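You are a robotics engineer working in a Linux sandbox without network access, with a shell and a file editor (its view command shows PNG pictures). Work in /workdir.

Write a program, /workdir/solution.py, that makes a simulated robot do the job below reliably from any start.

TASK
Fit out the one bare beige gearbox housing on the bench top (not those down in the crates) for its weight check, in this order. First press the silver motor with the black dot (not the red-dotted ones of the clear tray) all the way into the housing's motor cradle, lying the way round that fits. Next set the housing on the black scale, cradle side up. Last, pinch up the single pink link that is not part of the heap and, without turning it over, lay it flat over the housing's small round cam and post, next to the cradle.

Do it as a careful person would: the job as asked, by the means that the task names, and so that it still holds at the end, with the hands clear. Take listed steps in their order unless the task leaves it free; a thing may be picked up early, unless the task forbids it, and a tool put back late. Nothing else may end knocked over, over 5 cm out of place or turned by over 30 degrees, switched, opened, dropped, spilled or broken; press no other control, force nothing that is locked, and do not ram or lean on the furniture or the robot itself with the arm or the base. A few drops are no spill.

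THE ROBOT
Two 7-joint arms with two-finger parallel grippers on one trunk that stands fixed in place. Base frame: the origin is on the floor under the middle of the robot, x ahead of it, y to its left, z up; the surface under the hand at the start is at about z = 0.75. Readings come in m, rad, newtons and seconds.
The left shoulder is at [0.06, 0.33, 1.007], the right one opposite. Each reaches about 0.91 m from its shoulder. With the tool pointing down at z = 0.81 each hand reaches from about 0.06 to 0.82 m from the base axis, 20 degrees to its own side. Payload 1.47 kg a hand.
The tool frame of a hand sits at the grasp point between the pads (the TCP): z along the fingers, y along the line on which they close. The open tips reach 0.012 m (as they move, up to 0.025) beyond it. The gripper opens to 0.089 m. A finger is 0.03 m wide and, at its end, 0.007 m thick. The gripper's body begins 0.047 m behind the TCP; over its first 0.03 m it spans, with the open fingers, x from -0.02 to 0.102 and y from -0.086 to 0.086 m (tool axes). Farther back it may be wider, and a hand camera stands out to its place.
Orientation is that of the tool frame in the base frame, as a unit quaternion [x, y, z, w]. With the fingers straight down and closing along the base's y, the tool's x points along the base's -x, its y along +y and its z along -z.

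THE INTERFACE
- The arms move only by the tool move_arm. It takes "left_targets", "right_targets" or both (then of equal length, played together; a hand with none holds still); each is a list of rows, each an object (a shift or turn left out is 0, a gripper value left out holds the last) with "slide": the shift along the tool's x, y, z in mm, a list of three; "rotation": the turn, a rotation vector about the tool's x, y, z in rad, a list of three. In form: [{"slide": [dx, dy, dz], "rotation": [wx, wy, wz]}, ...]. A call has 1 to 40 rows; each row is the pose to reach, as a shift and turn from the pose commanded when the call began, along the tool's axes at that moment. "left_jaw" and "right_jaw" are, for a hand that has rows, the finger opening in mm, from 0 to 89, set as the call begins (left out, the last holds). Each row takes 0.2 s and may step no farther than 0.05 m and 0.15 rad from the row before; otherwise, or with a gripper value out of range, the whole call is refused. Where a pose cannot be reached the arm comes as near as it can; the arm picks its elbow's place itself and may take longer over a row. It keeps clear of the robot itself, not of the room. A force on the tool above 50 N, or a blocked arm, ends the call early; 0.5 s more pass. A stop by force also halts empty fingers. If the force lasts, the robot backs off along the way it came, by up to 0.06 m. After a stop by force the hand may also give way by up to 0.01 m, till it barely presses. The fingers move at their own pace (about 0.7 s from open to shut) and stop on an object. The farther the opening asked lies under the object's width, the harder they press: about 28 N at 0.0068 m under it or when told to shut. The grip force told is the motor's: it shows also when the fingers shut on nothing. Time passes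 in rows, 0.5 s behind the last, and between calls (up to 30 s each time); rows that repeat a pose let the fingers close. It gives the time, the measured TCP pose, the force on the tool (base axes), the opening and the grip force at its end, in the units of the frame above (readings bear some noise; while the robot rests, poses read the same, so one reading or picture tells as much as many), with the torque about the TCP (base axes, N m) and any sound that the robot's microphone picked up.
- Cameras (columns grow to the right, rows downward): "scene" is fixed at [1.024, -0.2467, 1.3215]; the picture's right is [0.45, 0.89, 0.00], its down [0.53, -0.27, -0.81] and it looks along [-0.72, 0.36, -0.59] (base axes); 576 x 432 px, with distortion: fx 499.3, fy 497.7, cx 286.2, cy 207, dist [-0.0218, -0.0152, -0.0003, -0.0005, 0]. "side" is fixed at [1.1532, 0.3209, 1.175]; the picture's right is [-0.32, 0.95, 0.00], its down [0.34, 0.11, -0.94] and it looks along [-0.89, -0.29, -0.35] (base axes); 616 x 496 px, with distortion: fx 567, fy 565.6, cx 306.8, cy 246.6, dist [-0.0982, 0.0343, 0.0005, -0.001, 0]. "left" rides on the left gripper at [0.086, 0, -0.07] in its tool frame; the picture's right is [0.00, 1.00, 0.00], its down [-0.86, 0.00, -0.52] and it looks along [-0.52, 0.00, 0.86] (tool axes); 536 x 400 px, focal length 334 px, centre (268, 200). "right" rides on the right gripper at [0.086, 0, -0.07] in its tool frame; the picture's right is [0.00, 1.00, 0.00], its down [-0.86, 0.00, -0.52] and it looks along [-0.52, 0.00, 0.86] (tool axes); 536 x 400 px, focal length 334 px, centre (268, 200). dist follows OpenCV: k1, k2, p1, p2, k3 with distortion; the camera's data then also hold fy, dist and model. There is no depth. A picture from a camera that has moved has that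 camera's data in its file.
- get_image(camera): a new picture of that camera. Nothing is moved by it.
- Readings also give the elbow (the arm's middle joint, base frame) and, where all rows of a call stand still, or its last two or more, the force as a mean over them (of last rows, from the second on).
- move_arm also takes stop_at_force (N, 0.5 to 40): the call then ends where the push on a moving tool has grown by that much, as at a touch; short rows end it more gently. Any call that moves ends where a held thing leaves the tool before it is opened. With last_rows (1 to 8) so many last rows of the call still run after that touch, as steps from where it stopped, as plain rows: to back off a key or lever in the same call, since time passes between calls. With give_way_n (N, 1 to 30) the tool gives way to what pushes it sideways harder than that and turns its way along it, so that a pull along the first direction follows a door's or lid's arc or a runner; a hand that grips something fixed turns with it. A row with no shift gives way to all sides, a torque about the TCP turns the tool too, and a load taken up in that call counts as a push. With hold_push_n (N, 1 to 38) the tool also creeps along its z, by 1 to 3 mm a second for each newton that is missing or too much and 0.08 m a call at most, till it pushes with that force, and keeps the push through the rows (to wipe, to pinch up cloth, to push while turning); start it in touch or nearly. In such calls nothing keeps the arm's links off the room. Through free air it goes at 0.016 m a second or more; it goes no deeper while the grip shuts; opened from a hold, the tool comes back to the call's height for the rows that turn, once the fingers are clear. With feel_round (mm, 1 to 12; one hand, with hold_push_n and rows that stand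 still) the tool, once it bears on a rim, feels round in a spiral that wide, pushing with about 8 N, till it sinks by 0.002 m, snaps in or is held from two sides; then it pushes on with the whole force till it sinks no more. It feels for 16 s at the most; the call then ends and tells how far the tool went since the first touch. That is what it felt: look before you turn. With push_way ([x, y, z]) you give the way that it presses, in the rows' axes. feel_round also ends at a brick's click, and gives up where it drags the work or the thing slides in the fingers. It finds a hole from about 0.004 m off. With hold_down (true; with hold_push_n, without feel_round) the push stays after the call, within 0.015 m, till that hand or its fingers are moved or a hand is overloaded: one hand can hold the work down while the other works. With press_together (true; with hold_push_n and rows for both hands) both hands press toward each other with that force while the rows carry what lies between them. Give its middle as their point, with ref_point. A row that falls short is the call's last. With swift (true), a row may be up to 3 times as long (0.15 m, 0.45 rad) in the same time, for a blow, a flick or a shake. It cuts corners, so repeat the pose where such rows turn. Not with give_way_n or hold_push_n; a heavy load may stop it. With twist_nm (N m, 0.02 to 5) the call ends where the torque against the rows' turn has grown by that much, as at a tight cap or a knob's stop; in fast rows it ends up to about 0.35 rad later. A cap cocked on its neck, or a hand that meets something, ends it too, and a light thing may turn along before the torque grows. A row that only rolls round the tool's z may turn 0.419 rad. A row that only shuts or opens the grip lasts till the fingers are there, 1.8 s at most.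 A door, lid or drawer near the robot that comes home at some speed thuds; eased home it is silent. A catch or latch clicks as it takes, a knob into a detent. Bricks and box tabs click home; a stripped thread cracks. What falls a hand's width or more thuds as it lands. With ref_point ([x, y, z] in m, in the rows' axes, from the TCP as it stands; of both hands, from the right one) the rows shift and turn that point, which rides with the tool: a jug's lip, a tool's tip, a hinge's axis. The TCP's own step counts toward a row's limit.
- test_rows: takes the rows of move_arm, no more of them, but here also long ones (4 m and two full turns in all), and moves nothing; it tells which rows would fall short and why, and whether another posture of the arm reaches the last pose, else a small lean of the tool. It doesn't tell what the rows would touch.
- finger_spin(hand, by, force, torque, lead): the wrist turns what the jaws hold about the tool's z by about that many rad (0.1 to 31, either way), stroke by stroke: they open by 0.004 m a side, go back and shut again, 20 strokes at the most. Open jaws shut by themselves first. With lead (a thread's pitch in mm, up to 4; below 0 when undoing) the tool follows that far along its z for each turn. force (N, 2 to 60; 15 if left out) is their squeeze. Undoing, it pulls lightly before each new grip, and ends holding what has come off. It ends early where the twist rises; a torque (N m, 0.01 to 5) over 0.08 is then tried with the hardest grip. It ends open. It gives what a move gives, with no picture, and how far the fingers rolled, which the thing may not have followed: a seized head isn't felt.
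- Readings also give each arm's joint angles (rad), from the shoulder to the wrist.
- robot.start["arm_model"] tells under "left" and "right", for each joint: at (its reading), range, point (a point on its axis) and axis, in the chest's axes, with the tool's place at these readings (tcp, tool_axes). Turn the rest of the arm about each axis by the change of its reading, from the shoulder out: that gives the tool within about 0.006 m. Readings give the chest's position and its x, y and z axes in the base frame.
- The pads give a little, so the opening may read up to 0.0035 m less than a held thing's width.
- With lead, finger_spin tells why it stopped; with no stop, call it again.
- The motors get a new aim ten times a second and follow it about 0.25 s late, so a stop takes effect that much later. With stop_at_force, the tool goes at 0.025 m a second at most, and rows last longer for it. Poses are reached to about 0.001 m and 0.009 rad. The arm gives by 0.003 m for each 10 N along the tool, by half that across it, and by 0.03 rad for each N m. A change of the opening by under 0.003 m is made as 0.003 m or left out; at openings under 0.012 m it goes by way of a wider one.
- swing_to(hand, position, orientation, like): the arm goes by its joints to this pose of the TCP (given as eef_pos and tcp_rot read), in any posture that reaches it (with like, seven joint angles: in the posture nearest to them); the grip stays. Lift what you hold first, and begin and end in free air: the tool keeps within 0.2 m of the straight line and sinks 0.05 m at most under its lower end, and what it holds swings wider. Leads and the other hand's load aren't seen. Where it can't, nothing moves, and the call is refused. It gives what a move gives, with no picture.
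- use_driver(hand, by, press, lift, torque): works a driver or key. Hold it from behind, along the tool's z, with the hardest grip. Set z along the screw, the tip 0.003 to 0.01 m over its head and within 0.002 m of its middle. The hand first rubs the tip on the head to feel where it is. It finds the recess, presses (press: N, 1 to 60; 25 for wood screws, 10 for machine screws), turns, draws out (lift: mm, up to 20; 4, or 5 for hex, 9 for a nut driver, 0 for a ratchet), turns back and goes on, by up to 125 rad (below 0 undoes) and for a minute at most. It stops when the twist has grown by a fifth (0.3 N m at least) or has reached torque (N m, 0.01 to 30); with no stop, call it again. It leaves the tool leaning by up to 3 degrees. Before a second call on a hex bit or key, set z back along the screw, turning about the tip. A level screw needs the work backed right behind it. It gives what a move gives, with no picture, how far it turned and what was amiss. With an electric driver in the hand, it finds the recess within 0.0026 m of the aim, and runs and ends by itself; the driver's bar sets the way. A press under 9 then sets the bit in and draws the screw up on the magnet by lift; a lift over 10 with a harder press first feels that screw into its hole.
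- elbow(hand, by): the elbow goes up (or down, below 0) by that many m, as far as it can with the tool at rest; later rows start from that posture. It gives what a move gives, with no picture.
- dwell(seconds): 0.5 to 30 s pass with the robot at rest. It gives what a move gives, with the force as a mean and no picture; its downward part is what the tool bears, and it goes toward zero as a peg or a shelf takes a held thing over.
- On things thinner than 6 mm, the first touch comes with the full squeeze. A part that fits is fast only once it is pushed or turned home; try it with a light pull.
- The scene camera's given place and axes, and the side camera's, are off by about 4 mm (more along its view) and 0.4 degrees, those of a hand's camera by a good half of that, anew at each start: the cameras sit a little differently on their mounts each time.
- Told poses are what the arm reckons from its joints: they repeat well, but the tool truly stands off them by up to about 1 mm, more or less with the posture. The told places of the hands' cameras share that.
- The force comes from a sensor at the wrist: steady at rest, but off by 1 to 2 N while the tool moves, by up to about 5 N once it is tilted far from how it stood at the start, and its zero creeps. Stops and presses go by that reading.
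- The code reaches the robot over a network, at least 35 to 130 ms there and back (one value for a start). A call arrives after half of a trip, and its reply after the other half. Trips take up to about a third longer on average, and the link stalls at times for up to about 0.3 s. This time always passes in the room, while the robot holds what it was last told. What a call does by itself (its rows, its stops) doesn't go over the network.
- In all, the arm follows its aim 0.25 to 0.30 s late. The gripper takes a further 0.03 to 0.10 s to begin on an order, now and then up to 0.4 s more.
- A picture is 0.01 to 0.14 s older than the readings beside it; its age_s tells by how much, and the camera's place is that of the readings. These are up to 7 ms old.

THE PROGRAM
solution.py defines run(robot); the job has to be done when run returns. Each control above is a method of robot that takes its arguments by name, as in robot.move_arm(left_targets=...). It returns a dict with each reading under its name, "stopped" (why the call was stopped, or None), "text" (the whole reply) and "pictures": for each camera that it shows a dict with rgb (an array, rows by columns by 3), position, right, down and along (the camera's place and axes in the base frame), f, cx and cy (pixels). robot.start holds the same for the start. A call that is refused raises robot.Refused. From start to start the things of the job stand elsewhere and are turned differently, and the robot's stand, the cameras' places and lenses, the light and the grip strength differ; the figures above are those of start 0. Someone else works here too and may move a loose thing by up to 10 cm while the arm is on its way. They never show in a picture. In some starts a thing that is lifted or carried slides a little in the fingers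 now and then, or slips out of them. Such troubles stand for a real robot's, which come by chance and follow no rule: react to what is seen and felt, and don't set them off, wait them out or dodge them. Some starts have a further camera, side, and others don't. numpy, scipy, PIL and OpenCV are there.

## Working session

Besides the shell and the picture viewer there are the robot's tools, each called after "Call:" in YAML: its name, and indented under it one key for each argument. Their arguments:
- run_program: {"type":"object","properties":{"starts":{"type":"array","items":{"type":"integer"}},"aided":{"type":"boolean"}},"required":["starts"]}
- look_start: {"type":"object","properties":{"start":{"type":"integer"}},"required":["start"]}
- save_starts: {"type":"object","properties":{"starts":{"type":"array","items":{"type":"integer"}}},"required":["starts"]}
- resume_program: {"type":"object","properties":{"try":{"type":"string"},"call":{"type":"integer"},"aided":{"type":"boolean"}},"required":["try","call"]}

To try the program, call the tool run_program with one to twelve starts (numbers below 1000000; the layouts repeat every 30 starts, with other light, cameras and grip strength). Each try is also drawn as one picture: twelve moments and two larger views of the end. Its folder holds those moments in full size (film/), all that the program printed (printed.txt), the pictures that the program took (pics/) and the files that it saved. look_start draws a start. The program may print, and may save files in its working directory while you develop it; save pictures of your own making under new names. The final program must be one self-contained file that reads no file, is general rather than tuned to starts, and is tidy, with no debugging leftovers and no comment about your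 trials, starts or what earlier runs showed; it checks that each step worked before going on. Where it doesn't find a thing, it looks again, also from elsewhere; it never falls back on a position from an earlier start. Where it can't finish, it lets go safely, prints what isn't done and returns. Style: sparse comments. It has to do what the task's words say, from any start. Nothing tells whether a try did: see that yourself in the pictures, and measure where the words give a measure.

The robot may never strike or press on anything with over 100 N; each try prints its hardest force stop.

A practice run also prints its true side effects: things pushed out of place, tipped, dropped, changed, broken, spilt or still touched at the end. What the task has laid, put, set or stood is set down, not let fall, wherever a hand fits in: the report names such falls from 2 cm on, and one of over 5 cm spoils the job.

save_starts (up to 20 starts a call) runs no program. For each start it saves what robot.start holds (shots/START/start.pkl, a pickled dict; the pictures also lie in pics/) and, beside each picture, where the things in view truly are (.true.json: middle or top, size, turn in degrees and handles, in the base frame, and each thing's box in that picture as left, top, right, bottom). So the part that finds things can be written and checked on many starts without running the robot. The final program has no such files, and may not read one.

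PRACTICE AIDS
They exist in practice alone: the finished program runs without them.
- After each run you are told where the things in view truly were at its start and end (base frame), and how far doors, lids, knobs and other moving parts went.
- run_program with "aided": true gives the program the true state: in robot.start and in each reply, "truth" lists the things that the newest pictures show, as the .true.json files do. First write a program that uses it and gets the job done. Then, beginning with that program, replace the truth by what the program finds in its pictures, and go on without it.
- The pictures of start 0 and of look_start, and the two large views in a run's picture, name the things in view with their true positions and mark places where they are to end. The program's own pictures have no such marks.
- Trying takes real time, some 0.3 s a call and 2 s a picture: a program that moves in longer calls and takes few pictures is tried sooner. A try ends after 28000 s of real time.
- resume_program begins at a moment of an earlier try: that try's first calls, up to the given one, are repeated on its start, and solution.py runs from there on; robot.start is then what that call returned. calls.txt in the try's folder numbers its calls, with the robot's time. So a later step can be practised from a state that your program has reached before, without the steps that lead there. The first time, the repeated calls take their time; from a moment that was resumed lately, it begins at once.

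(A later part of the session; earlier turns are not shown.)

Call:
run_program:
  starts: [98,99,100,101,102,103,104,105,106,107,108,109]

```text
start 98: the program ran to its end; ended at 309 s after 228 calls; force stops 0; side effects: none; picture: runs/044_start98/film.png
truly, at the start (base frame, m): bare housing middle [0.435, 0.239, 0.761], turned 121.0 degrees; parts scale pan top [0.577, -0.12, 0.768], turned 90.0 degrees; crank link middle [0.43, -0.008, 0.752], turned -16.0 degrees; cam and post top [0.414, 0.243, 0.765], turned 121.0 degrees; parts scale middle [0.595, -0.12, 0.759], turned 90.0 degrees; black-dotted motor middle [0.443, 0.03, 0.757], turned 90.0 degrees; reject dish middle [0.54, 0.085, 0.762], turned 90.0 degrees; marker pen middle [0.61, 0.08, 0.759], turned 102.0 degrees; parts scale tare button middle [0.681, -0.065, 0.769], slid to -0.0 (shut 0.0, open 0.002); rubber stamp middle [0.65, -0.27, 0.789], turned -180.0 degrees; toy motor middle [0.725, 0.131, 0.772], turned 92.0 degrees; toy motor middle [0.725, 0.106, 0.772], turned 91.0 degrees; toy motor middle [0.726, 0.081, 0.772], turned 92.0 degrees; toy motor middle [0.767, 0.157, 0.772], turned 90.0 degrees; ink pad middle [0.575, -0.375, 0.758], turned 90.0 degrees; toy motor middle [0.768, 0.132, 0.772], turned 92.0 degrees
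truly, at the end (base frame, m): bare housing middle [0.578, -0.119, 0.779], turned -179.0 degrees; parts scale pan top [0.577, -0.12, 0.768], turned 90.0 degrees; crank link middle [0.564, -0.136, 0.785], turned -179.0 degrees; cam and post top [0.563, -0.135, 0.783], turned -179.0 degrees; black-dotted motor middle [0.593, -0.155, 0.777], turned -179.0 degrees; parts scale middle [0.595, -0.12, 0.759], turned 90.0 degrees; parts scale tare button middle [0.681, -0.065, 0.769], slid to -0.0 (shut 0.0, open 0.002); rubber stamp middle [0.65, -0.27, 0.789], turned -180.0 degrees; piece counter middle [0.75, -0.035, 0.759], turned 90.0 degrees; contact arm middle [0.806, -0.15, 0.826], turned to 100.0 degrees (shut -4.0, open 100.0); count key middle [0.768, -0.044, 0.768], slid to -0.0 (shut 0.0, open 0.002); marker pen middle [0.61, 0.08, 0.759], turned 102.0 degrees; reject dish middle [0.54, 0.085, 0.762], turned 90.0 degrees; zero key middle [0.768, -0.02, 0.768], slid to -0.0 (shut 0.0, open 0.002); toy motor middle [0.727, 0.056, 0.772], turned 91.0 degrees; toy motor middle [0.726, 0.081, 0.772], turned 92.0 degrees
truly, parts that move: parts scale tare button slides from 0 (shut) to 2 (open) mm: -0 at the start, -0 to -0 on the way, -0 at the end; contact arm turns from -4 (shut) to 100 (open) degrees: 100 at the start, 100 to 100 on the way, 100 at the end; count key slides from 0 (shut) to 2 (open) mm: -0 at the start, -0 to -0 on the way, -0 at the end; zero key slides from 0 (shut) to 2 (open) mm: -0 at the start, -0 to -0 on the way, -0 at the end
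Trying again: the link shifted in the fingers
Trying again: the link left the fingers

start 99: the program ran to its end; ended at 280 s after 217 calls; force stops 0; side effects: none; picture: runs/044_start99/film.png
truly, at the start (base frame, m): bare housing middle [0.388, 0.149, 0.761], turned -54.0 degrees; parts scale pan top [0.577, -0.12, 0.768], turned 90.0 degrees; crank link middle [0.382, -0.077, 0.752], turned -139.0 degrees; cam and post top [0.409, 0.146, 0.765], turned -54.0 degrees; rubber stamp middle [0.65, -0.27, 0.789], turned -180.0 degrees; parts scale middle [0.595, -0.12, 0.759], turned 90.0 degrees; contact arm middle [0.806, -0.15, 0.826], turned to 100.0 degrees (shut -4.0, open 100.0); parts scale tare button middle [0.681, -0.065, 0.769], slid to -0.0 (shut 0.0, open 0.002); ink pad middle [0.575, -0.375, 0.758], turned 90.0 degrees; count key middle [0.768, -0.044, 0.768], slid to -0.0 (shut 0.0, open 0.002); piece counter middle [0.75, -0.035, 0.759], turned 90.0 degrees; zero key middle [0.768, -0.02, 0.768], slid to -0.0 (shut 0.0, open 0.002); motor tester middle [0.85, -0.12, 0.781], turned 90.0 degrees; reject dish middle [0.54, 0.085, 0.762], turned 90.0 degrees; black-dotted motor middle [0.443, 0.03, 0.757], turned 90.0 degrees; motor tester cord middle [0.823, -0.348, 0.765]
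truly, at the end (base frame, m): bare housing middle [0.576, -0.12, 0.779], turned 180.0 degrees; parts scale pan top [0.577, -0.12, 0.768], turned 90.0 degrees; crank link middle [0.563, -0.136, 0.785], turned 180.0 degrees; cam and post top [0.562, -0.135, 0.783], turned 180.0 degrees; black-dotted motor middle [0.592, -0.156, 0.777], turned 180.0 degrees; parts scale middle [0.595, -0.12, 0.759], turned 90.0 degrees; parts scale tare button middle [0.681, -0.065, 0.769], slid to -0.0 (shut 0.0, open 0.002); rubber stamp middle [0.65, -0.27, 0.789], turned -180.0 degrees; piece counter middle [0.75, -0.035, 0.759], turned 90.0 degrees; contact arm middle [0.806, -0.15, 0.826], turned to 100.0 degrees (shut -4.0, open 100.0); count key middle [0.768, -0.044, 0.768], slid to -0.0 (shut 0.0, open 0.002); marker pen middle [0.61, 0.08, 0.759], turned 102.0 degrees; reject dish middle [0.54, 0.085, 0.762], turned 90.0 degrees; zero key middle [0.768, -0.02, 0.768], slid to -0.0 (shut 0.0, open 0.002); toy motor middle [0.727, 0.057, 0.772], turned 92.0 degrees; toy motor middle [0.726, 0.082, 0.772], turned 93.0 degrees
truly, parts that move: contact arm turns from -4 (shut) to 100 (open) degrees: 100 at the start, 100 to 100 on the way, 100 at the end; parts scale tare button slides from 0 (shut) to 2 (open) mm: -0 at the start, -0 to -0 on the way, -0 at the end; count key slides from 0 (shut) to 2 (open) mm: -0 at the start, -0 to -0 on the way, -0 at the end; zero key slides from 0 (shut) to 2 (open) mm: -0 at the start, -0 to -0 on the way, -0 at the end; test key slides from 0 (shut) to 2 (open) mm: -0 at the start, -0 to -0 on the way, -0 at the end

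start 100: the program ran to its end; ended at 343 s after 224 calls; force stops 0; side effects: none; picture: runs/044_start100/film.png
truly, at the start (base frame, m): bare housing middle [0.314, 0.194, 0.761], turned -66.0 degrees; parts scale pan top [0.577, -0.07, 0.768], turned 90.0 degrees; crank link middle [0.439, 0.04, 0.752], turned -23.0 degrees; cam and post top [0.334, 0.187, 0.765], turned -66.0 degrees; rubber stamp middle [0.65, -0.22, 0.789], turned -180.0 degrees; parts scale middle [0.595, -0.07, 0.759], turned 90.0 degrees; parts scale tare button middle [0.681, -0.015, 0.769], slid to -0.0 (shut 0.0, open 0.002); contact arm middle [0.806, -0.1, 0.826], turned to 100.0 degrees (shut -4.0, open 100.0); ink pad middle [0.575, -0.325, 0.758], turned 90.0 degrees; reject dish middle [0.54, 0.135, 0.762], turned 90.0 degrees; marker pen middle [0.61, 0.13, 0.759], turned 102.0 degrees; piece counter middle [0.75, 0.015, 0.759], turned 90.0 degrees; count key middle [0.768, 0.006, 0.768], slid to -0.0 (shut 0.0, open 0.002); black-dotted motor middle [0.443, 0.08, 0.757], turned 90.0 degrees; zero key middle [0.768, 0.03, 0.768], slid to -0.0 (shut 0.0, open 0.002); motor tester plug middle [0.75, -0.4, 0.802], turned 90.0 degrees
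truly, at the end (base frame, m): bare housing middle [0.578, -0.068, 0.779], turned -179.0 degrees; parts scale pan top [0.577, -0.07, 0.768], turned 90.0 degrees; crank link middle [0.565, -0.084, 0.785], turned -179.0 degrees; cam and post top [0.564, -0.083, 0.783], turned -179.0 degrees; black-dotted motor middle [0.594, -0.103, 0.777], turned -179.0 degrees; parts scale middle [0.595, -0.07, 0.759], turned 90.0 degrees; parts scale tare button middle [0.681, -0.015, 0.769], slid to -0.0 (shut 0.0, open 0.002); rubber stamp middle [0.65, -0.22, 0.789], turned -180.0 degrees; piece counter middle [0.75, 0.015, 0.759], turned 90.0 degrees; contact arm middle [0.806, -0.1, 0.826], turned to 100.0 degrees (shut -4.0, open 100.0); count key middle [0.768, 0.006, 0.768], slid to -0.0 (shut 0.0, open 0.002); marker pen middle [0.61, 0.13, 0.759], turned 102.0 degrees; reject dish middle [0.54, 0.135, 0.762], turned 90.0 degrees; zero key middle [0.768, 0.03, 0.768], slid to -0.0 (shut 0.0, open 0.002); toy motor middle [0.727, 0.107, 0.772], turned 92.0 degrees; toy motor middle [0.726, 0.132, 0.772], turned 93.0 degrees
truly, parts that move: parts scale tare button slides from 0 (shut) to 2 (open) mm: -0 at the start, -0 to -0 on the way, -0 at the end; contact arm turns from -4 (shut) to 100 (open) degrees: 100 at the start, 100 to 100 on the way, 100 at the end; count key slides from 0 (shut) to 2 (open) mm: -0 at the start, -0 to -0 on the way, -0 at the end; zero key slides from 0 (shut) to 2 (open) mm: -0 at the start, -0 to -0 on the way, -0 at the end
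Trying again: the motor doesn't sit right

start 101: the program ran to its end; ended at 261 s after 218 calls; force stops 0; side effects: none; picture: runs/044_start101/film.png
truly, at the start (base frame, m): bare housing middle [0.468, 0.231, 0.761], turned 44.0 degrees; parts scale pan top [0.577, -0.12, 0.768], turned 90.0 degrees; crank link middle [0.338, -0.072, 0.752], turned -4.0 degrees; cam and post top [0.468, 0.253, 0.765], turned 44.0 degrees; parts scale middle [0.595, -0.12, 0.759], turned 90.0 degrees; black-dotted motor middle [0.443, 0.03, 0.757], turned 90.0 degrees; rubber stamp middle [0.65, -0.27, 0.789], turned -180.0 degrees; parts scale tare button middle [0.681, -0.065, 0.769], slid to -0.0 (shut 0.0, open 0.002); reject dish middle [0.54, 0.085, 0.762], turned 90.0 degrees; motor cover middle [0.682, 0.5, 0.756], turned 165.0 degrees; marker pen middle [0.61, 0.08, 0.759], turned 102.0 degrees; ink pad middle [0.575, -0.375, 0.758], turned 90.0 degrees; washer-head screw middle [0.601, 0.612, 0.756], turned -102.0 degrees; toy motor middle [0.725, 0.131, 0.772], turned 92.0 degrees; motor cover middle [0.7, 0.558, 0.756], turned 107.0 degrees; screw tray middle [0.615, 0.625, 0.758], turned 93.0 degrees
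truly, at the end (base frame, m): bare housing middle [0.578, -0.118, 0.779], turned -180.0 degrees; parts scale pan top [0.577, -0.12, 0.768], turned 90.0 degrees; crank link middle [0.564, -0.135, 0.785], turned -179.0 degrees; cam and post top [0.563, -0.134, 0.783], turned -180.0 degrees; black-dotted motor middle [0.593, -0.154, 0.777], turned -180.0 degrees; parts scale middle [0.595, -0.12, 0.759], turned 90.0 degrees; parts scale tare button middle [0.681, -0.065, 0.769], slid to -0.0 (shut 0.0, open 0.002); rubber stamp middle [0.65, -0.27, 0.789], turned -180.0 degrees; piece counter middle [0.75, -0.035, 0.759], turned 90.0 degrees; contact arm middle [0.806, -0.15, 0.826], turned to 100.0 degrees (shut -4.0, open 100.0); count key middle [0.768, -0.044, 0.768], slid to -0.0 (shut 0.0, open 0.002); marker pen middle [0.61, 0.08, 0.759], turned 102.0 degrees; reject dish middle [0.54, 0.085, 0.762], turned 90.0 degrees; zero key middle [0.768, -0.02, 0.768], slid to -0.0 (shut 0.0, open 0.002); toy motor middle [0.727, 0.056, 0.772], turned 91.0 degrees; toy motor middle [0.726, 0.081, 0.772], turned 92.0 degrees
truly, parts that move: parts scale tare button slides from 0 (shut) to 2 (open) mm: -0 at the start, -0 to -0 on the way, -0 at the end; contact arm turns from -4 (shut) to 100 (open) degrees: 100 at the start, 100 to 100 on the way, 100 at the end; count key slides from 0 (shut) to 2 (open) mm: -0 at the start, -0 to -0 on the way, -0 at the end; zero key slides from 0 (shut) to 2 (open) mm: -0 at the start, -0 to -0 on the way, -0 at the end

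start 102: the program ran to its end; ended at 284 s after 225 calls; force stops 0; side effects: none; picture: runs/044_start102/film.png
truly, at the start (base frame, m): bare housing middle [0.404, 0.119, 0.761], turned 126.0 degrees; parts scale pan top [0.627, -0.12, 0.768], turned 90.0 degrees; crank link middle [0.429, -0.083, 0.752], turned 41.0 degrees; cam and post top [0.382, 0.121, 0.765], turned 126.0 degrees; reject dish middle [0.59, 0.085, 0.762], turned 90.0 degrees; black-dotted motor middle [0.493, 0.03, 0.757], turned 90.0 degrees; marker pen middle [0.66, 0.08, 0.759], turned 102.0 degrees; parts scale middle [0.645, -0.12, 0.759], turned 90.0 degrees; rubber stamp middle [0.7, -0.27, 0.789], turned -180.0 degrees; ink pad middle [0.625, -0.375, 0.758], turned 90.0 degrees; toy motor middle [0.775, 0.132, 0.772], turned 92.0 degrees; toy motor middle [0.775, 0.107, 0.772], turned 91.0 degrees; toy motor middle [0.776, 0.082, 0.772], turned 93.0 degrees; toy motor middle [0.777, 0.057, 0.772], turned 92.0 degrees; parts scale tare button middle [0.731, -0.065, 0.769], slid to -0.0 (shut 0.0, open 0.002); toy motor middle [0.817, 0.158, 0.772], turned 91.0 degrees
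truly, at the end (base frame, m): bare housing middle [0.628, -0.118, 0.779], turned 180.0 degrees; parts scale pan top [0.627, -0.12, 0.768], turned 90.0 degrees; crank link middle [0.614, -0.134, 0.785], turned 179.0 degrees; cam and post top [0.613, -0.134, 0.783], turned 180.0 degrees; black-dotted motor middle [0.644, -0.154, 0.777], turned 180.0 degrees; parts scale middle [0.645, -0.12, 0.759], turned 90.0 degrees; parts scale tare button middle [0.731, -0.065, 0.769], slid to -0.0 (shut 0.0, open 0.002); rubber stamp middle [0.7, -0.27, 0.789], turned -180.0 degrees; piece counter middle [0.8, -0.035, 0.759], turned 90.0 degrees; contact arm middle [0.856, -0.15, 0.826], turned to 100.0 degrees (shut -4.0, open 100.0); count key middle [0.818, -0.044, 0.768], slid to -0.0 (shut 0.0, open 0.002); marker pen middle [0.66, 0.08, 0.759], turned 102.0 degrees; reject dish middle [0.59, 0.085, 0.762], turned 90.0 degrees; zero key middle [0.818, -0.02, 0.768], slid to -0.0 (shut 0.0, open 0.002); toy motor middle [0.777, 0.057, 0.772], turned 92.0 degrees; toy motor middle [0.776, 0.082, 0.772], turned 93.0 degrees
truly, parts that move: parts scale tare button slides from 0 (shut) to 2 (open) mm: -0 at the start, -0 to -0 on the way, -0 at the end; contact arm turns from -4 (shut) to 100 (open) degrees: 100 at the start, 100 to 100 on the way, 100 at the end; count key slides from 0 (shut) to 2 (open) mm: -0 at the start, -0 to -0 on the way, -0 at the end; zero key slides from 0 (shut) to 2 (open) mm: -0 at the start, -0 to -0 on the way, -0 at the end
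Trying again: the link left the fingers
Trying again: the link shifted in the fingers

start 103: the program ran to its end; ended at 251 s after 208 calls; force stops 0; side effects: none; picture: runs/044_start103/film.png
truly, at the start (base frame, m): bare housing middle [0.391, 0.18, 0.761], turned -59.0 degrees; parts scale pan top [0.577, -0.07, 0.768], turned 90.0 degrees; crank link middle [0.333, 0.028, 0.752], turned 97.0 degrees; cam and post top [0.412, 0.176, 0.765], turned -59.0 degrees; parts scale middle [0.595, -0.07, 0.759], turned 90.0 degrees; parts scale tare button middle [0.681, -0.015, 0.769], slid to -0.0 (shut 0.0, open 0.002); rubber stamp middle [0.65, -0.22, 0.789], turned -180.0 degrees; reject dish middle [0.54, 0.135, 0.762], turned 90.0 degrees; black-dotted motor middle [0.443, 0.08, 0.757], turned 90.0 degrees; marker pen middle [0.61, 0.13, 0.759], turned 102.0 degrees; contact arm middle [0.806, -0.1, 0.826], turned to 100.0 degrees (shut -4.0, open 100.0); piece counter middle [0.75, 0.015, 0.759], turned 90.0 degrees; count key middle [0.768, 0.006, 0.768], slid to -0.0 (shut 0.0, open 0.002); ink pad middle [0.575, -0.325, 0.758], turned 90.0 degrees; zero key middle [0.768, 0.03, 0.768], slid to -0.0 (shut 0.0, open 0.002); toy motor middle [0.727, 0.107, 0.772], turned 92.0 degrees
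truly, at the end (base frame, m): bare housing middle [0.578, -0.07, 0.779], turned -180.0 degrees; parts scale pan top [0.577, -0.07, 0.768], turned 90.0 degrees; crank link middle [0.564, -0.086, 0.785], turned 180.0 degrees; cam and post top [0.563, -0.085, 0.783], turned -180.0 degrees; black-dotted motor middle [0.593, -0.106, 0.777], turned -180.0 degrees; parts scale middle [0.595, -0.07, 0.759], turned 90.0 degrees; parts scale tare button middle [0.681, -0.015, 0.769], slid to -0.0 (shut 0.0, open 0.002); rubber stamp middle [0.65, -0.22, 0.789], turned -180.0 degrees; piece counter middle [0.75, 0.015, 0.759], turned 90.0 degrees; contact arm middle [0.806, -0.1, 0.826], turned to 100.0 degrees (shut -4.0, open 100.0); count key middle [0.768, 0.006, 0.768], slid to -0.0 (shut 0.0, open 0.002); marker pen middle [0.61, 0.13, 0.759], turned 102.0 degrees; zero key middle [0.768, 0.03, 0.768], slid to -0.0 (shut 0.0, open 0.002); reject dish middle [0.54, 0.135, 0.762], turned 90.0 degrees; toy motor middle [0.727, 0.107, 0.772], turned 92.0 degrees; toy motor middle [0.726, 0.132, 0.772], turned 93.0 degrees
truly, parts that move: parts scale tare button slides from 0 (shut) to 2 (open) mm: -0 at the start, -0 to -0 on the way, -0 at the end; contact arm turns from -4 (shut) to 100 (open) degrees: 100 at the start, 100 to 100 on the way, 100 at the end; count key slides from 0 (shut) to 2 (open) mm: -0 at the start, -0 to -0 on the way, -0 at the end; zero key slides from 0 (shut) to 2 (open) mm: -0 at the start, -0 to -0 on the way, -0 at the end

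start 104: the program ran to its end; ended at 252 s after 190 calls; force stops 0; side effects: none; picture: runs/044_start104/film.png
truly, at the start (base frame, m): bare housing middle [0.358, 0.223, 0.761], turned -143.0 degrees; parts scale pan top [0.577, -0.07, 0.768], turned 90.0 degrees; crank link middle [0.341, -0.059, 0.752], turned 120.0 degrees; cam and post top [0.356, 0.202, 0.765], turned -143.0 degrees; parts scale middle [0.595, -0.07, 0.759], turned 90.0 degrees; black-dotted motor middle [0.443, 0.08, 0.757], turned 90.0 degrees; parts scale tare button middle [0.681, -0.015, 0.769], slid to -0.0 (shut 0.0, open 0.002); rubber stamp middle [0.65, -0.22, 0.789], turned -180.0 degrees; reject dish middle [0.54, 0.135, 0.762], turned 90.0 degrees; marker pen middle [0.61, 0.13, 0.759], turned 102.0 degrees; ink pad middle [0.575, -0.325, 0.758], turned 90.0 degrees; contact arm middle [0.806, -0.1, 0.826], turned to 100.0 degrees (shut -4.0, open 100.0); piece counter middle [0.75, 0.015, 0.759], turned 90.0 degrees; toy motor middle [0.727, 0.107, 0.772], turned 92.0 degrees; count key middle [0.768, 0.006, 0.768], slid to -0.0 (shut 0.0, open 0.002); zero key middle [0.768, 0.03, 0.768], slid to -0.0 (shut 0.0, open 0.002)
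truly, at the end (base frame, m): bare housing middle [0.579, -0.068, 0.779], turned -180.0 degrees; parts scale pan top [0.577, -0.07, 0.768], turned 90.0 degrees; crank link middle [0.565, -0.085, 0.785], turned 179.0 degrees; cam and post top [0.564, -0.084, 0.783], turned -180.0 degrees; black-dotted motor middle [0.595, -0.104, 0.777], turned -180.0 degrees; parts scale middle [0.595, -0.07, 0.759], turned 90.0 degrees; parts scale tare button middle [0.681, -0.015, 0.769], slid to -0.0 (shut 0.0, open 0.002); rubber stamp middle [0.65, -0.22, 0.789], turned -180.0 degrees; piece counter middle [0.75, 0.015, 0.759], turned 90.0 degrees; contact arm middle [0.806, -0.1, 0.826], turned to 100.0 degrees (shut -4.0, open 100.0); count key middle [0.768, 0.006, 0.768], slid to -0.0 (shut 0.0, open 0.002); marker pen middle [0.61, 0.13, 0.759], turned 102.0 degrees; zero key middle [0.768, 0.03, 0.768], slid to -0.0 (shut 0.0, open 0.002); reject dish middle [0.54, 0.135, 0.762], turned 90.0 degrees; toy motor middle [0.727, 0.107, 0.772], turned 92.0 degrees; toy motor middle [0.726, 0.132, 0.772], turned 93.0 degrees
truly, parts that move: parts scale tare button slides from 0 (shut) to 2 (open) mm: -0 at the start, -0 to -0 on the way, -0 at the end; contact arm turns from -4 (shut) to 100 (open) degrees: 100 at the start, 100 to 100 on the way, 100 at the end; count key slides from 0 (shut) to 2 (open) mm: -0 at the start, -0 to -0 on the way, -0 at the end; zero key slides from 0 (shut) to 2 (open) mm: -0 at the start, -0 to -0 on the way, -0 at the end
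Trying again: the motor shifted in the fingers
Trying again: the housing left the fingers

start 105: the program ran to its end; ended at 215 s after 153 calls; force stops 0; side effects: none; picture: runs/044_start105/film.png
truly, at the start (base frame, m): bare housing middle [0.402, 0.115, 0.761], turned 63.0 degrees; parts scale pan top [0.627, -0.12, 0.768], turned 90.0 degrees; crank link middle [0.385, -0.104, 0.752], turned -23.0 degrees; cam and post top [0.395, 0.135, 0.765], turned 63.0 degrees; rubber stamp middle [0.7, -0.27, 0.789], turned -180.0 degrees; ink pad middle [0.625, -0.375, 0.758], turned 90.0 degrees; parts scale middle [0.645, -0.12, 0.759], turned 90.0 degrees; reject dish middle [0.59, 0.085, 0.762], turned 90.0 degrees; black-dotted motor middle [0.493, 0.03, 0.757], turned 90.0 degrees; marker pen middle [0.66, 0.08, 0.759], turned 102.0 degrees; parts scale tare button middle [0.731, -0.065, 0.769], slid to -0.0 (shut 0.0, open 0.002); motor tester plug middle [0.8, -0.45, 0.802], turned 90.0 degrees; contact arm middle [0.856, -0.15, 0.826], turned to 100.0 degrees (shut -4.0, open 100.0); toy motor middle [0.775, 0.132, 0.772], turned 92.0 degrees; toy motor middle [0.775, 0.107, 0.772], turned 91.0 degrees; motor tester cord middle [0.873, -0.348, 0.765]
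truly, at the end (base frame, m): bare housing middle [0.628, -0.118, 0.779], turned -180.0 degrees; parts scale pan top [0.627, -0.12, 0.768], turned 90.0 degrees; crank link middle [0.614, -0.135, 0.785], turned -179.0 degrees; cam and post top [0.613, -0.134, 0.783], turned -180.0 degrees; black-dotted motor middle [0.644, -0.154, 0.777], turned -180.0 degrees; parts scale middle [0.645, -0.12, 0.759], turned 90.0 degrees; parts scale tare button middle [0.731, -0.065, 0.769], slid to -0.0 (shut 0.0, open 0.002); rubber stamp middle [0.7, -0.27, 0.789], turned -180.0 degrees; piece counter middle [0.8, -0.035, 0.759], turned 90.0 degrees; contact arm middle [0.856, -0.15, 0.826], turned to 100.0 degrees (shut -4.0, open 100.0); count key middle [0.818, -0.044, 0.768], slid to -0.0 (shut 0.0, open 0.002); marker pen middle [0.66, 0.08, 0.759], turned 102.0 degrees; reject dish middle [0.59, 0.085, 0.762], turned 90.0 degrees; zero key middle [0.818, -0.02, 0.768], slid to -0.0 (shut 0.0, open 0.002); toy motor middle [0.777, 0.057, 0.772], turned 92.0 degrees; toy motor middle [0.776, 0.082, 0.772], turned 93.0 degrees
truly, parts that move: parts scale tare button slides from 0 (shut) to 2 (open) mm: -0 at the start, -0 to -0 on the way, -0 at the end; contact arm turns from -4 (shut) to 100 (open) degrees: 100 at the start, 100 to 100 on the way, 100 at the end; count key slides from 0 (shut) to 2 (open) mm: -0 at the start, -0 to -0 on the way, -0 at the end; zero key slides from 0 (shut) to 2 (open) mm: -0 at the start, -0 to -0 on the way, -0 at the end

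start 106: the program ran to its end; ended at 372 s after 231 calls; force stops 0; side effects: none; picture: runs/044_start106/film.png
truly, at the start (base frame, m): bare housing middle [0.318, 0.12, 0.761], turned 56.0 degrees; parts scale pan top [0.577, -0.17, 0.768], turned 90.0 degrees; crank link middle [0.395, -0.132, 0.752], turned -164.0 degrees; cam and post top [0.313, 0.141, 0.765], turned 56.0 degrees; parts scale middle [0.595, -0.17, 0.759], turned 90.0 degrees; rubber stamp middle [0.65, -0.32, 0.789], turned -180.0 degrees; parts scale tare button middle [0.681, -0.115, 0.769], slid to -0.0 (shut 0.0, open 0.002); black-dotted motor middle [0.443, -0.02, 0.757], turned 90.0 degrees; reject dish middle [0.54, 0.035, 0.762], turned 90.0 degrees; marker pen middle [0.61, 0.03, 0.759], turned 102.0 degrees; contact arm middle [0.806, -0.2, 0.826], turned to 100.0 degrees (shut -4.0, open 100.0); ink pad middle [0.575, -0.425, 0.758], turned 90.0 degrees; piece counter middle [0.75, -0.085, 0.759], turned 90.0 degrees; count key middle [0.768, -0.094, 0.768], slid to -0.0 (shut 0.0, open 0.002); zero key middle [0.768, -0.07, 0.768], slid to -0.0 (shut 0.0, open 0.002); toy motor middle [0.727, 0.007, 0.772], turned 92.0 degrees
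truly, at the end (base frame, m): bare housing middle [0.578, -0.169, 0.779], turned -180.0 degrees; parts scale pan top [0.577, -0.17, 0.768], turned 90.0 degrees; crank link middle [0.564, -0.185, 0.785], turned -179.0 degrees; cam and post top [0.563, -0.184, 0.783], turned -180.0 degrees; black-dotted motor middle [0.594, -0.205, 0.777], turned -180.0 degrees; parts scale middle [0.595, -0.17, 0.759], turned 90.0 degrees; parts scale tare button middle [0.681, -0.115, 0.769], slid to -0.0 (shut 0.0, open 0.002); rubber stamp middle [0.65, -0.32, 0.789], turned -180.0 degrees; piece counter middle [0.75, -0.085, 0.759], turned 90.0 degrees; contact arm middle [0.806, -0.2, 0.826], turned to 100.0 degrees (shut -4.0, open 100.0); count key middle [0.768, -0.094, 0.768], slid to -0.0 (shut 0.0, open 0.002); marker pen middle [0.61, 0.03, 0.759], turned 102.0 degrees; reject dish middle [0.54, 0.035, 0.762], turned 90.0 degrees; zero key middle [0.768, -0.07, 0.768], slid to -0.0 (shut 0.0, open 0.002); toy motor middle [0.727, 0.007, 0.772], turned 92.0 degrees; toy motor middle [0.726, 0.032, 0.772], turned 93.0 degrees
truly, parts that move: parts scale tare button slides from 0 (shut) to 2 (open) mm: -0 at the start, -0 to -0 on the way, -0 at the end; contact arm turns from -4 (shut) to 100 (open) degrees: 100 at the start, 100 to 100 on the way, 100 at the end; count key slides from 0 (shut) to 2 (open) mm: -0 at the start, -0 to -0 on the way, -0 at the end; zero key slides from 0 (shut) to 2 (open) mm: -0 at the start, -0 to -0 on the way, -0 at the end
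Trying again: the motor doesn't sit right

start 107: the program ran to its end; ended at 211 s after 155 calls; force stops 0; side effects: none; picture: runs/044_start107/film.png
truly, at the start (base frame, m): bare housing middle [0.303, 0.168, 0.761], turned -141.0 degrees; parts scale pan top [0.577, -0.12, 0.768], turned 90.0 degrees; crank link middle [0.361, -0.042, 0.752], turned -57.0 degrees; cam and post top [0.301, 0.146, 0.765], turned -141.0 degrees; parts scale middle [0.595, -0.12, 0.759], turned 90.0 degrees; black-dotted motor middle [0.443, 0.03, 0.757], turned 90.0 degrees; rubber stamp middle [0.65, -0.27, 0.789], turned -180.0 degrees; reject dish middle [0.54, 0.085, 0.762], turned 90.0 degrees; parts scale tare button middle [0.681, -0.065, 0.769], slid to -0.0 (shut 0.0, open 0.002); ink pad middle [0.575, -0.375, 0.758], turned 90.0 degrees; marker pen middle [0.61, 0.08, 0.759], turned 102.0 degrees; toy motor middle [0.725, 0.132, 0.772], turned 92.0 degrees; contact arm middle [0.806, -0.15, 0.826], turned to 100.0 degrees (shut -4.0, open 100.0); toy motor middle [0.725, 0.106, 0.772], turned 91.0 degrees; piece counter middle [0.75, -0.035, 0.759], turned 90.0 degrees; toy motor middle [0.726, 0.082, 0.772], turned 93.0 degrees
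truly, at the end (base frame, m): bare housing middle [0.577, -0.119, 0.779], turned -180.0 degrees; parts scale pan top [0.577, -0.12, 0.768], turned 90.0 degrees; crank link middle [0.563, -0.136, 0.785], turned -179.0 degrees; cam and post top [0.562, -0.135, 0.783], turned -180.0 degrees; black-dotted motor middle [0.592, -0.155, 0.777], turned -180.0 degrees; parts scale middle [0.595, -0.12, 0.759], turned 90.0 degrees; parts scale tare button middle [0.681, -0.065, 0.769], slid to -0.0 (shut 0.0, open 0.002); rubber stamp middle [0.65, -0.27, 0.789], turned -180.0 degrees; piece counter middle [0.75, -0.035, 0.759], turned 90.0 degrees; contact arm middle [0.806, -0.15, 0.826], turned to 100.0 degrees (shut -4.0, open 100.0); count key middle [0.768, -0.044, 0.768], slid to -0.0 (shut 0.0, open 0.002); marker pen middle [0.61, 0.08, 0.759], turned 102.0 degrees; reject dish middle [0.54, 0.085, 0.762], turned 90.0 degrees; zero key middle [0.768, -0.02, 0.768], slid to -0.0 (shut 0.0, open 0.002); toy motor middle [0.727, 0.057, 0.772], turned 92.0 degrees; toy motor middle [0.726, 0.082, 0.772], turned 93.0 degrees
truly, parts that move: parts scale tare button slides from 0 (shut) to 2 (open) mm: -0 at the start, -0 to -0 on the way, -0 at the end; contact arm turns from -4 (shut) to 100 (open) degrees: 100 at the start, 100 to 100 on the way, 100 at the end; count key slides from 0 (shut) to 2 (open) mm: -0 at the start, -0 to -0 on the way, -0 at the end; zero key slides from 0 (shut) to 2 (open) mm: -0 at the start, -0 to -0 on the way, -0 at the end

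start 108: the program ran to its end; ended at 228 s after 169 calls; force stops 0; side effects: none; picture: runs/044_start108/film.png
truly, at the start (base frame, m): bare housing middle [0.369, 0.133, 0.761], turned 39.0 degrees; parts scale pan top [0.627, -0.12, 0.768], turned 90.0 degrees; crank link middle [0.445, -0.087, 0.752], turned -11.0 degrees; cam and post top [0.371, 0.154, 0.765], turned 39.0 degrees; reject dish middle [0.59, 0.085, 0.762], turned 90.0 degrees; black-dotted motor middle [0.493, 0.03, 0.757], turned 90.0 degrees; marker pen middle [0.66, 0.08, 0.759], turned 102.0 degrees; parts scale middle [0.645, -0.12, 0.759], turned 90.0 degrees; toy motor middle [0.775, 0.132, 0.772], turned 92.0 degrees; toy motor middle [0.775, 0.107, 0.772], turned 91.0 degrees; rubber stamp middle [0.7, -0.27, 0.789], turned -180.0 degrees; toy motor middle [0.776, 0.082, 0.772], turned 93.0 degrees; toy motor middle [0.817, 0.158, 0.772], turned 91.0 degrees; parts scale tare button middle [0.731, -0.065, 0.769], slid to -0.0 (shut 0.0, open 0.002); toy motor middle [0.777, 0.057, 0.772], turned 92.0 degrees; toy motor middle [0.818, 0.133, 0.772], turned 92.0 degrees
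truly, at the end (base frame, m): bare housing middle [0.628, -0.12, 0.779], turned -180.0 degrees; parts scale pan top [0.627, -0.12, 0.768], turned 90.0 degrees; crank link middle [0.614, -0.136, 0.785], turned 180.0 degrees; cam and post top [0.613, -0.135, 0.783], turned -180.0 degrees; black-dotted motor middle [0.643, -0.156, 0.777], turned -180.0 degrees; parts scale middle [0.645, -0.12, 0.759], turned 90.0 degrees; parts scale tare button middle [0.731, -0.065, 0.769], slid to -0.0 (shut 0.0, open 0.002); rubber stamp middle [0.7, -0.27, 0.789], turned -180.0 degrees; piece counter middle [0.8, -0.035, 0.759], turned 90.0 degrees; contact arm middle [0.856, -0.15, 0.826], turned to 100.0 degrees (shut -4.0, open 100.0); count key middle [0.818, -0.044, 0.768], slid to -0.0 (shut 0.0, open 0.002); marker pen middle [0.66, 0.08, 0.759], turned 102.0 degrees; zero key middle [0.818, -0.02, 0.768], slid to -0.0 (shut 0.0, open 0.002); reject dish middle [0.59, 0.085, 0.762], turned 90.0 degrees; toy motor middle [0.777, 0.057, 0.772], turned 92.0 degrees; toy motor middle [0.776, 0.082, 0.772], turned 93.0 degrees
truly, parts that move: parts scale tare button slides from 0 (shut) to 2 (open) mm: -0 at the start, -0 to -0 on the way, -0 at the end; contact arm turns from -4 (shut) to 100 (open) degrees: 100 at the start, 100 to 100 on the way, 100 at the end; count key slides from 0 (shut) to 2 (open) mm: -0 at the start, -0 to -0 on the way, -0 at the end; zero key slides from 0 (shut) to 2 (open) mm: -0 at the start, -0 to -0 on the way, -0 at the end
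Trying again: the link shifted in the fingers

start 109: the program ran to its end; ended at 222 s after 165 calls; force stops 0; side effects: none; picture: runs/044_start109/film.png
truly, at the start (base frame, m): bare housing middle [0.339, 0.144, 0.761], turned -113.0 degrees; parts scale pan top [0.577, -0.17, 0.768], turned 90.0 degrees; crank link middle [0.45, -0.155, 0.752], turned 110.0 degrees; cam and post top [0.347, 0.125, 0.765], turned -113.0 degrees; reject dish middle [0.54, 0.035, 0.762], turned 90.0 degrees; black-dotted motor middle [0.443, -0.02, 0.757], turned 90.0 degrees; marker pen middle [0.61, 0.03, 0.759], turned 102.0 degrees; parts scale middle [0.595, -0.17, 0.759], turned 90.0 degrees; toy motor middle [0.725, 0.082, 0.772], turned 92.0 degrees; toy motor middle [0.725, 0.056, 0.772], turned 91.0 degrees; rubber stamp middle [0.65, -0.32, 0.789], turned -180.0 degrees; toy motor middle [0.726, 0.032, 0.772], turned 93.0 degrees; toy motor middle [0.727, 0.007, 0.772], turned 92.0 degrees; parts scale tare button middle [0.681, -0.115, 0.769], slid to -0.0 (shut 0.0, open 0.002); toy motor middle [0.767, 0.108, 0.772], turned 91.0 degrees; ink pad middle [0.575, -0.425, 0.758], turned 90.0 degrees
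truly, at the end (base frame, m): bare housing middle [0.578, -0.17, 0.779], turned 180.0 degrees; parts scale pan top [0.577, -0.17, 0.768], turned 90.0 degrees; crank link middle [0.564, -0.186, 0.785], turned 179.0 degrees; cam and post top [0.563, -0.185, 0.783], turned 180.0 degrees; black-dotted motor middle [0.594, -0.206, 0.777], turned 180.0 degrees; parts scale middle [0.595, -0.17, 0.759], turned 90.0 degrees; parts scale tare button middle [0.681, -0.115, 0.769], slid to -0.0 (shut 0.0, open 0.002); rubber stamp middle [0.65, -0.32, 0.789], turned -180.0 degrees; piece counter middle [0.75, -0.085, 0.759], turned 90.0 degrees; count key middle [0.768, -0.094, 0.768], slid to -0.0 (shut 0.0, open 0.002); marker pen middle [0.61, 0.03, 0.759], turned 102.0 degrees; zero key middle [0.768, -0.07, 0.768], slid to -0.0 (shut 0.0, open 0.002); reject dish middle [0.54, 0.035, 0.762], turned 90.0 degrees; toy motor middle [0.727, 0.007, 0.772], turned 92.0 degrees; toy motor middle [0.726, 0.032, 0.772], turned 93.0 degrees; toy motor middle [0.77, 0.008, 0.772], turned 92.0 degrees
truly, parts that move: parts scale tare button slides from 0 (shut) to 2 (open) mm: -0 at the start, -0 to -0 on the way, -0 at the end; contact arm turns from -4 (shut) to 100 (open) degrees: 100 at the start, 100 to 100 on the way, 100 at the end; count key slides from 0 (shut) to 2 (open) mm: -0 at the start, -0 to -0 on the way, -0 at the end; zero key slides from 0 (shut) to 2 (open) mm: -0 at the start, -0 to -0 on the way, -0 at the end
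```

View /workdir/runs/044_start106/film.png

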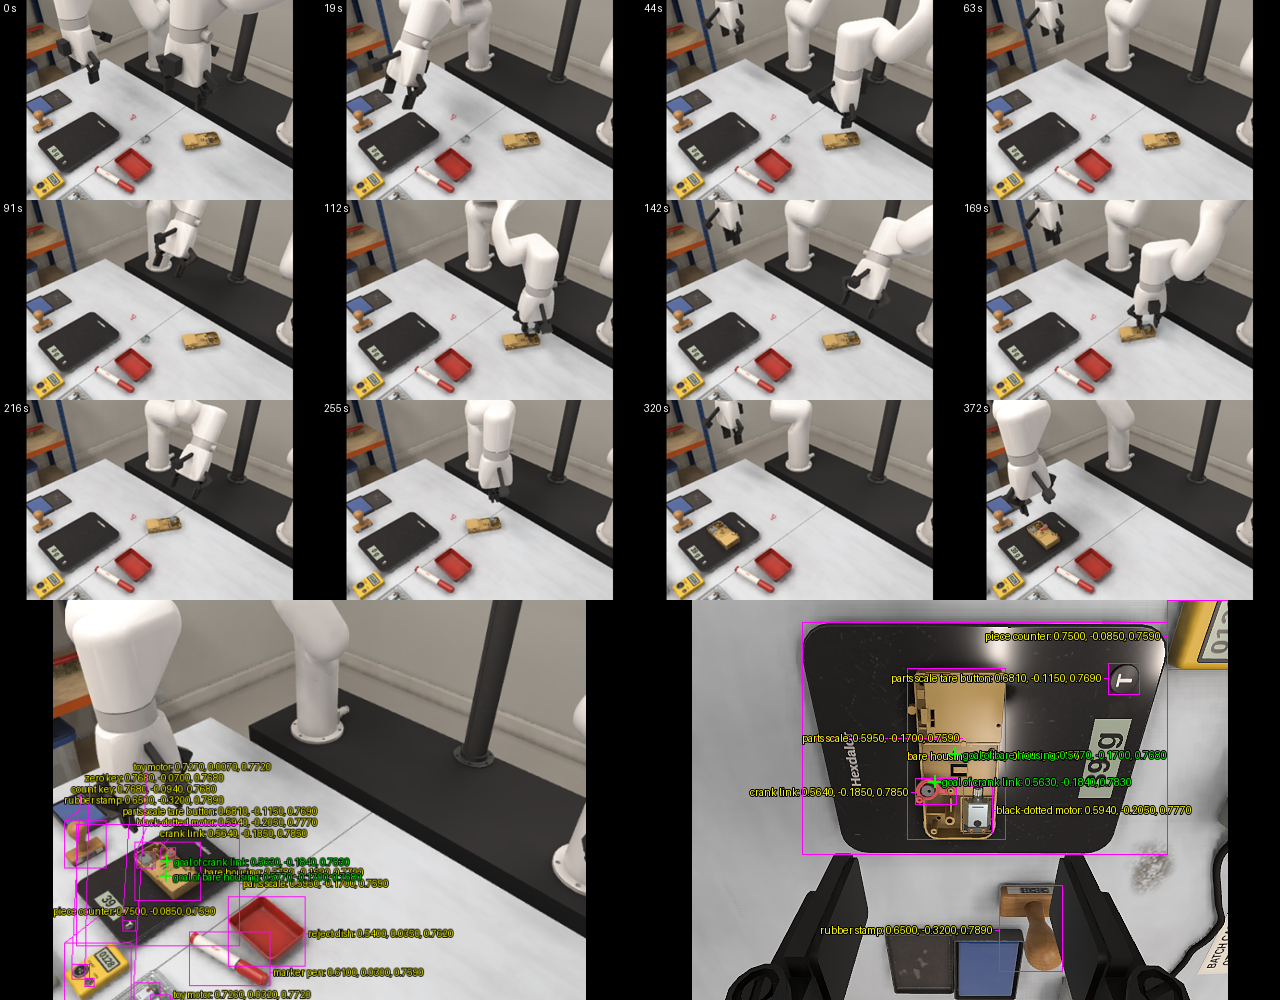

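```bash
cd /workdir/runs; ls 044_start106 044_start106/pics | head -120; sed -n 1,400p 044_start106/calls.txt | cut -c1-200 | sed -n 20,140p
```

```text
044_start106:
calls.txt
film
film.png
pics
printed.txt
solution.py

044_start106/pics:
000_left.json
000_left.png
000_right.json
000_right.png
000_scene.json
000_scene.png
000_side.json
000_side.png
008_right.json
008_right.png
010_right.json
010_right.png
014_right.json
014_right.png
023_left.json
023_left.png
026_left.json
026_left.png
029_left.json
029_left.png
033_left.json
033_left.png
036_left.json
036_left.png
041_right.json
041_right.png
045_left.json
045_left.png
048_left.json
048_left.png
052_right.json
052_right.png
055_right.json
055_right.png
057_right.json
057_right.png
064_right.json
064_right.png
067_right.json
067_right.png
070_right.json
070_right.png
072_right.json
072_right.png
075_right.json
075_right.png
076_right.json
076_right.png
078_right.json
078_right.png
080_right.json
080_right.png
082_right.json
082_right.png
084_right.json
084_right.png
086_right.json
086_right.png
096_left.json
096_left.png
102_left.json
102_left.png
107_left.json
107_left.png
124_left.json
124_left.png
129_left.json
129_left.png
147_right.json
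147_right.png
151_right.json
151_right.png
164_right.json
164_right.png
168_right.json
168_right.png
170_right.json
170_right.png
175_right.json
175_right.png
184_right.json
184_right.png
187_right.json
187_right.png
190_right.json
190_right.png
193_right.json
193_right.png
196_right.json
196_right.png
198_right.json
198_right.png
200_right.json
200_right.png
207_right.json
207_right.png
210_right.json
210_right.png
214_left.json
214_left.png
220_right.json
220_right.png
223_right.json
223_right.png
229_right.json
229_right.png
231_right.json
231_right.png
233_right.json
233_right.png
234_right.json
20 35.0 s get_image
21 36.1 s move_arm
22 39.7 s move_arm
23 39.8 s get_image
24 44.2 s move_arm
25 45.6 s move_arm
26 45.7 s get_image
27 46.8 s move_arm
28 49.2 s move_arm
29 49.2 s get_image
30 54.1 s move_arm
31 56.9 s move_arm
32 57.0 s get_image
33 62.7 s move_arm
34 64.8 s move_arm
35 64.8 s get_image
36 69.8 s move_arm
37 69.9 s get_image
38 75.8 s move_arm
39 78.4 s move_arm
40 78.5 s get_image
41 84.4 s move_arm
42 84.4 s get_image
43 88.2 s move_arm
44 88.3 s get_image
45 91.0 s move_arm
46 94.3 s swing_to
47 97.7 s move_arm
48 99.1 s move_arm
49 99.1 s get_image
50 100.8 s move_arm
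51 102.4 s move_arm
52 102.5 s get_image
53 105.7 s move_arm
54 105.8 s get_image
55 109.0 s move_arm
56 109.1 s get_image
57 112.3 s move_arm
58 112.4 s get_image
59 112.5 s get_image
60 113.6 s move_arm
61 113.7 s get_image
62 114.5 s move_arm
63 114.6 s get_image
64 115.5 s move_arm
65 115.5 s get_image
66 116.4 s move_arm
67 116.4 s get_image
68 117.3 s move_arm
69 117.4 s get_image
70 118.7 s move_arm
71 120.3 s move_arm
72 121.5 s move_arm
73 122.5 s move_arm
74 126.5 s move_arm
75 129.8 s move_arm
76 132.0 s move_arm
77 132.1 s get_image
78 133.4 s move_arm
79 134.4 s move_arm
80 137.4 s move_arm
81 138.7 s move_arm
82 138.7 s get_image
83 142.2 s move_arm
84 144.0 s move_arm
85 145.4 s move_arm
86 145.4 s get_image
87 147.3 s move_arm
88 150.6 s move_arm
89 152.0 s move_arm
90 156.4 s move_arm
91 158.3 s move_arm
92 159.7 s move_arm
93 163.1 s move_arm
94 167.4 s move_arm
95 169.3 s move_arm
96 170.6 s move_arm
97 171.6 s move_arm
98 175.8 s move_arm
99 177.1 s move_arm
100 177.1 s get_image
101 181.5 s move_arm
102 183.7 s move_arm
103 185.1 s move_arm
104 185.2 s get_image
105 186.2 s move_arm
106 189.4 s move_arm
107 190.9 s move_arm
108 194.9 s move_arm
109 196.5 s move_arm
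110 197.9 s move_arm
111 200.9 s move_arm
112 205.3 s move_arm
113 206.9 s move_arm
114 208.1 s move_arm
115 209.1 s move_arm
116 213.6 s move_arm
117 216.4 s move_arm
118 217.6 s move_arm
119 217.6 s get_image
120 222.4 s move_arm
121 224.4 s move_arm
122 225.8 s move_arm
123 225.8 s get_image
124 226.9 s move_arm
125 228.3 s move_arm
126 229.7 s move_arm
127 233.7 s move_arm
128 235.3 s move_arm
129 237.2 s move_arm
130 238.4 s move_arm
131 239.4 s move_arm
132 241.4 s move_arm
133 242.6 s move_arm
134 242.7 s get_image
135 245.9 s move_arm
136 248.0 s move_arm
137 249.4 s move_arm
138 249.4 s get_image
139 250.7 s move_arm
140 250.8 s get_image
```

```bash
cd /workdir/runs; ls 044_start100/pics | grep png | tr '\n' ' '; echo; python - <<'E'
import cv2,numpy as np,glob,os
def sheet(run,names,out):
    ims=[]
    for n in names:
        im=cv2.imread(f'{run}/pics/{n}.png'); cv2.putText(im,n,(5,20),0,0.7,(0,0,255),2); ims.append(im)
    while len(ims)%3: ims.append(np.zeros_like(ims[0]))
    cv2.imwrite(out,np.vstack([np.hstack(ims[i:i+3]) for i in range(0,len(ims),3)]))
sheet('044_start106',['076_right','086_right','096_left','102_left','107_left','124_left','129_left','147_right','151_right'],'/workdir/dev/a.png')
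E
```

```text
000_left.png 000_right.png 000_scene.png 000_side.png 008_right.png 010_right.png 014_right.png 020_left.png 022_left.png 026_left.png 030_left.png 033_left.png 037_left.png 041_left.png 043_left.png 046_left.png 048_left.png 049_left.png 052_left.png 054_left.png 056_left.png 058_left.png 060_left.png 063_left.png 065_left.png 067_left.png 076_left.png 082_left.png 087_left.png 105_left.png 110_left.png 127_left.png 131_left.png 143_left.png 147_left.png 149_left.png 153_left.png 162_left.png 167_right.png 171_left.png 175_left.png 177_left.png 179_left.png 182_left.png 184_left.png 193_right.png 201_right.png 205_left.png 210_right.png 215_right.png 217_right.png 220_right.png 222_right.png 223_right.png 225_right.png 227_right.png 229_right.png 231_right.png 233_right.png 235_right.png 237_right.png 239_right.png 241_right.png 243_right.png 245_right.png 247_right.png 250_right.png 258_right.png 
```

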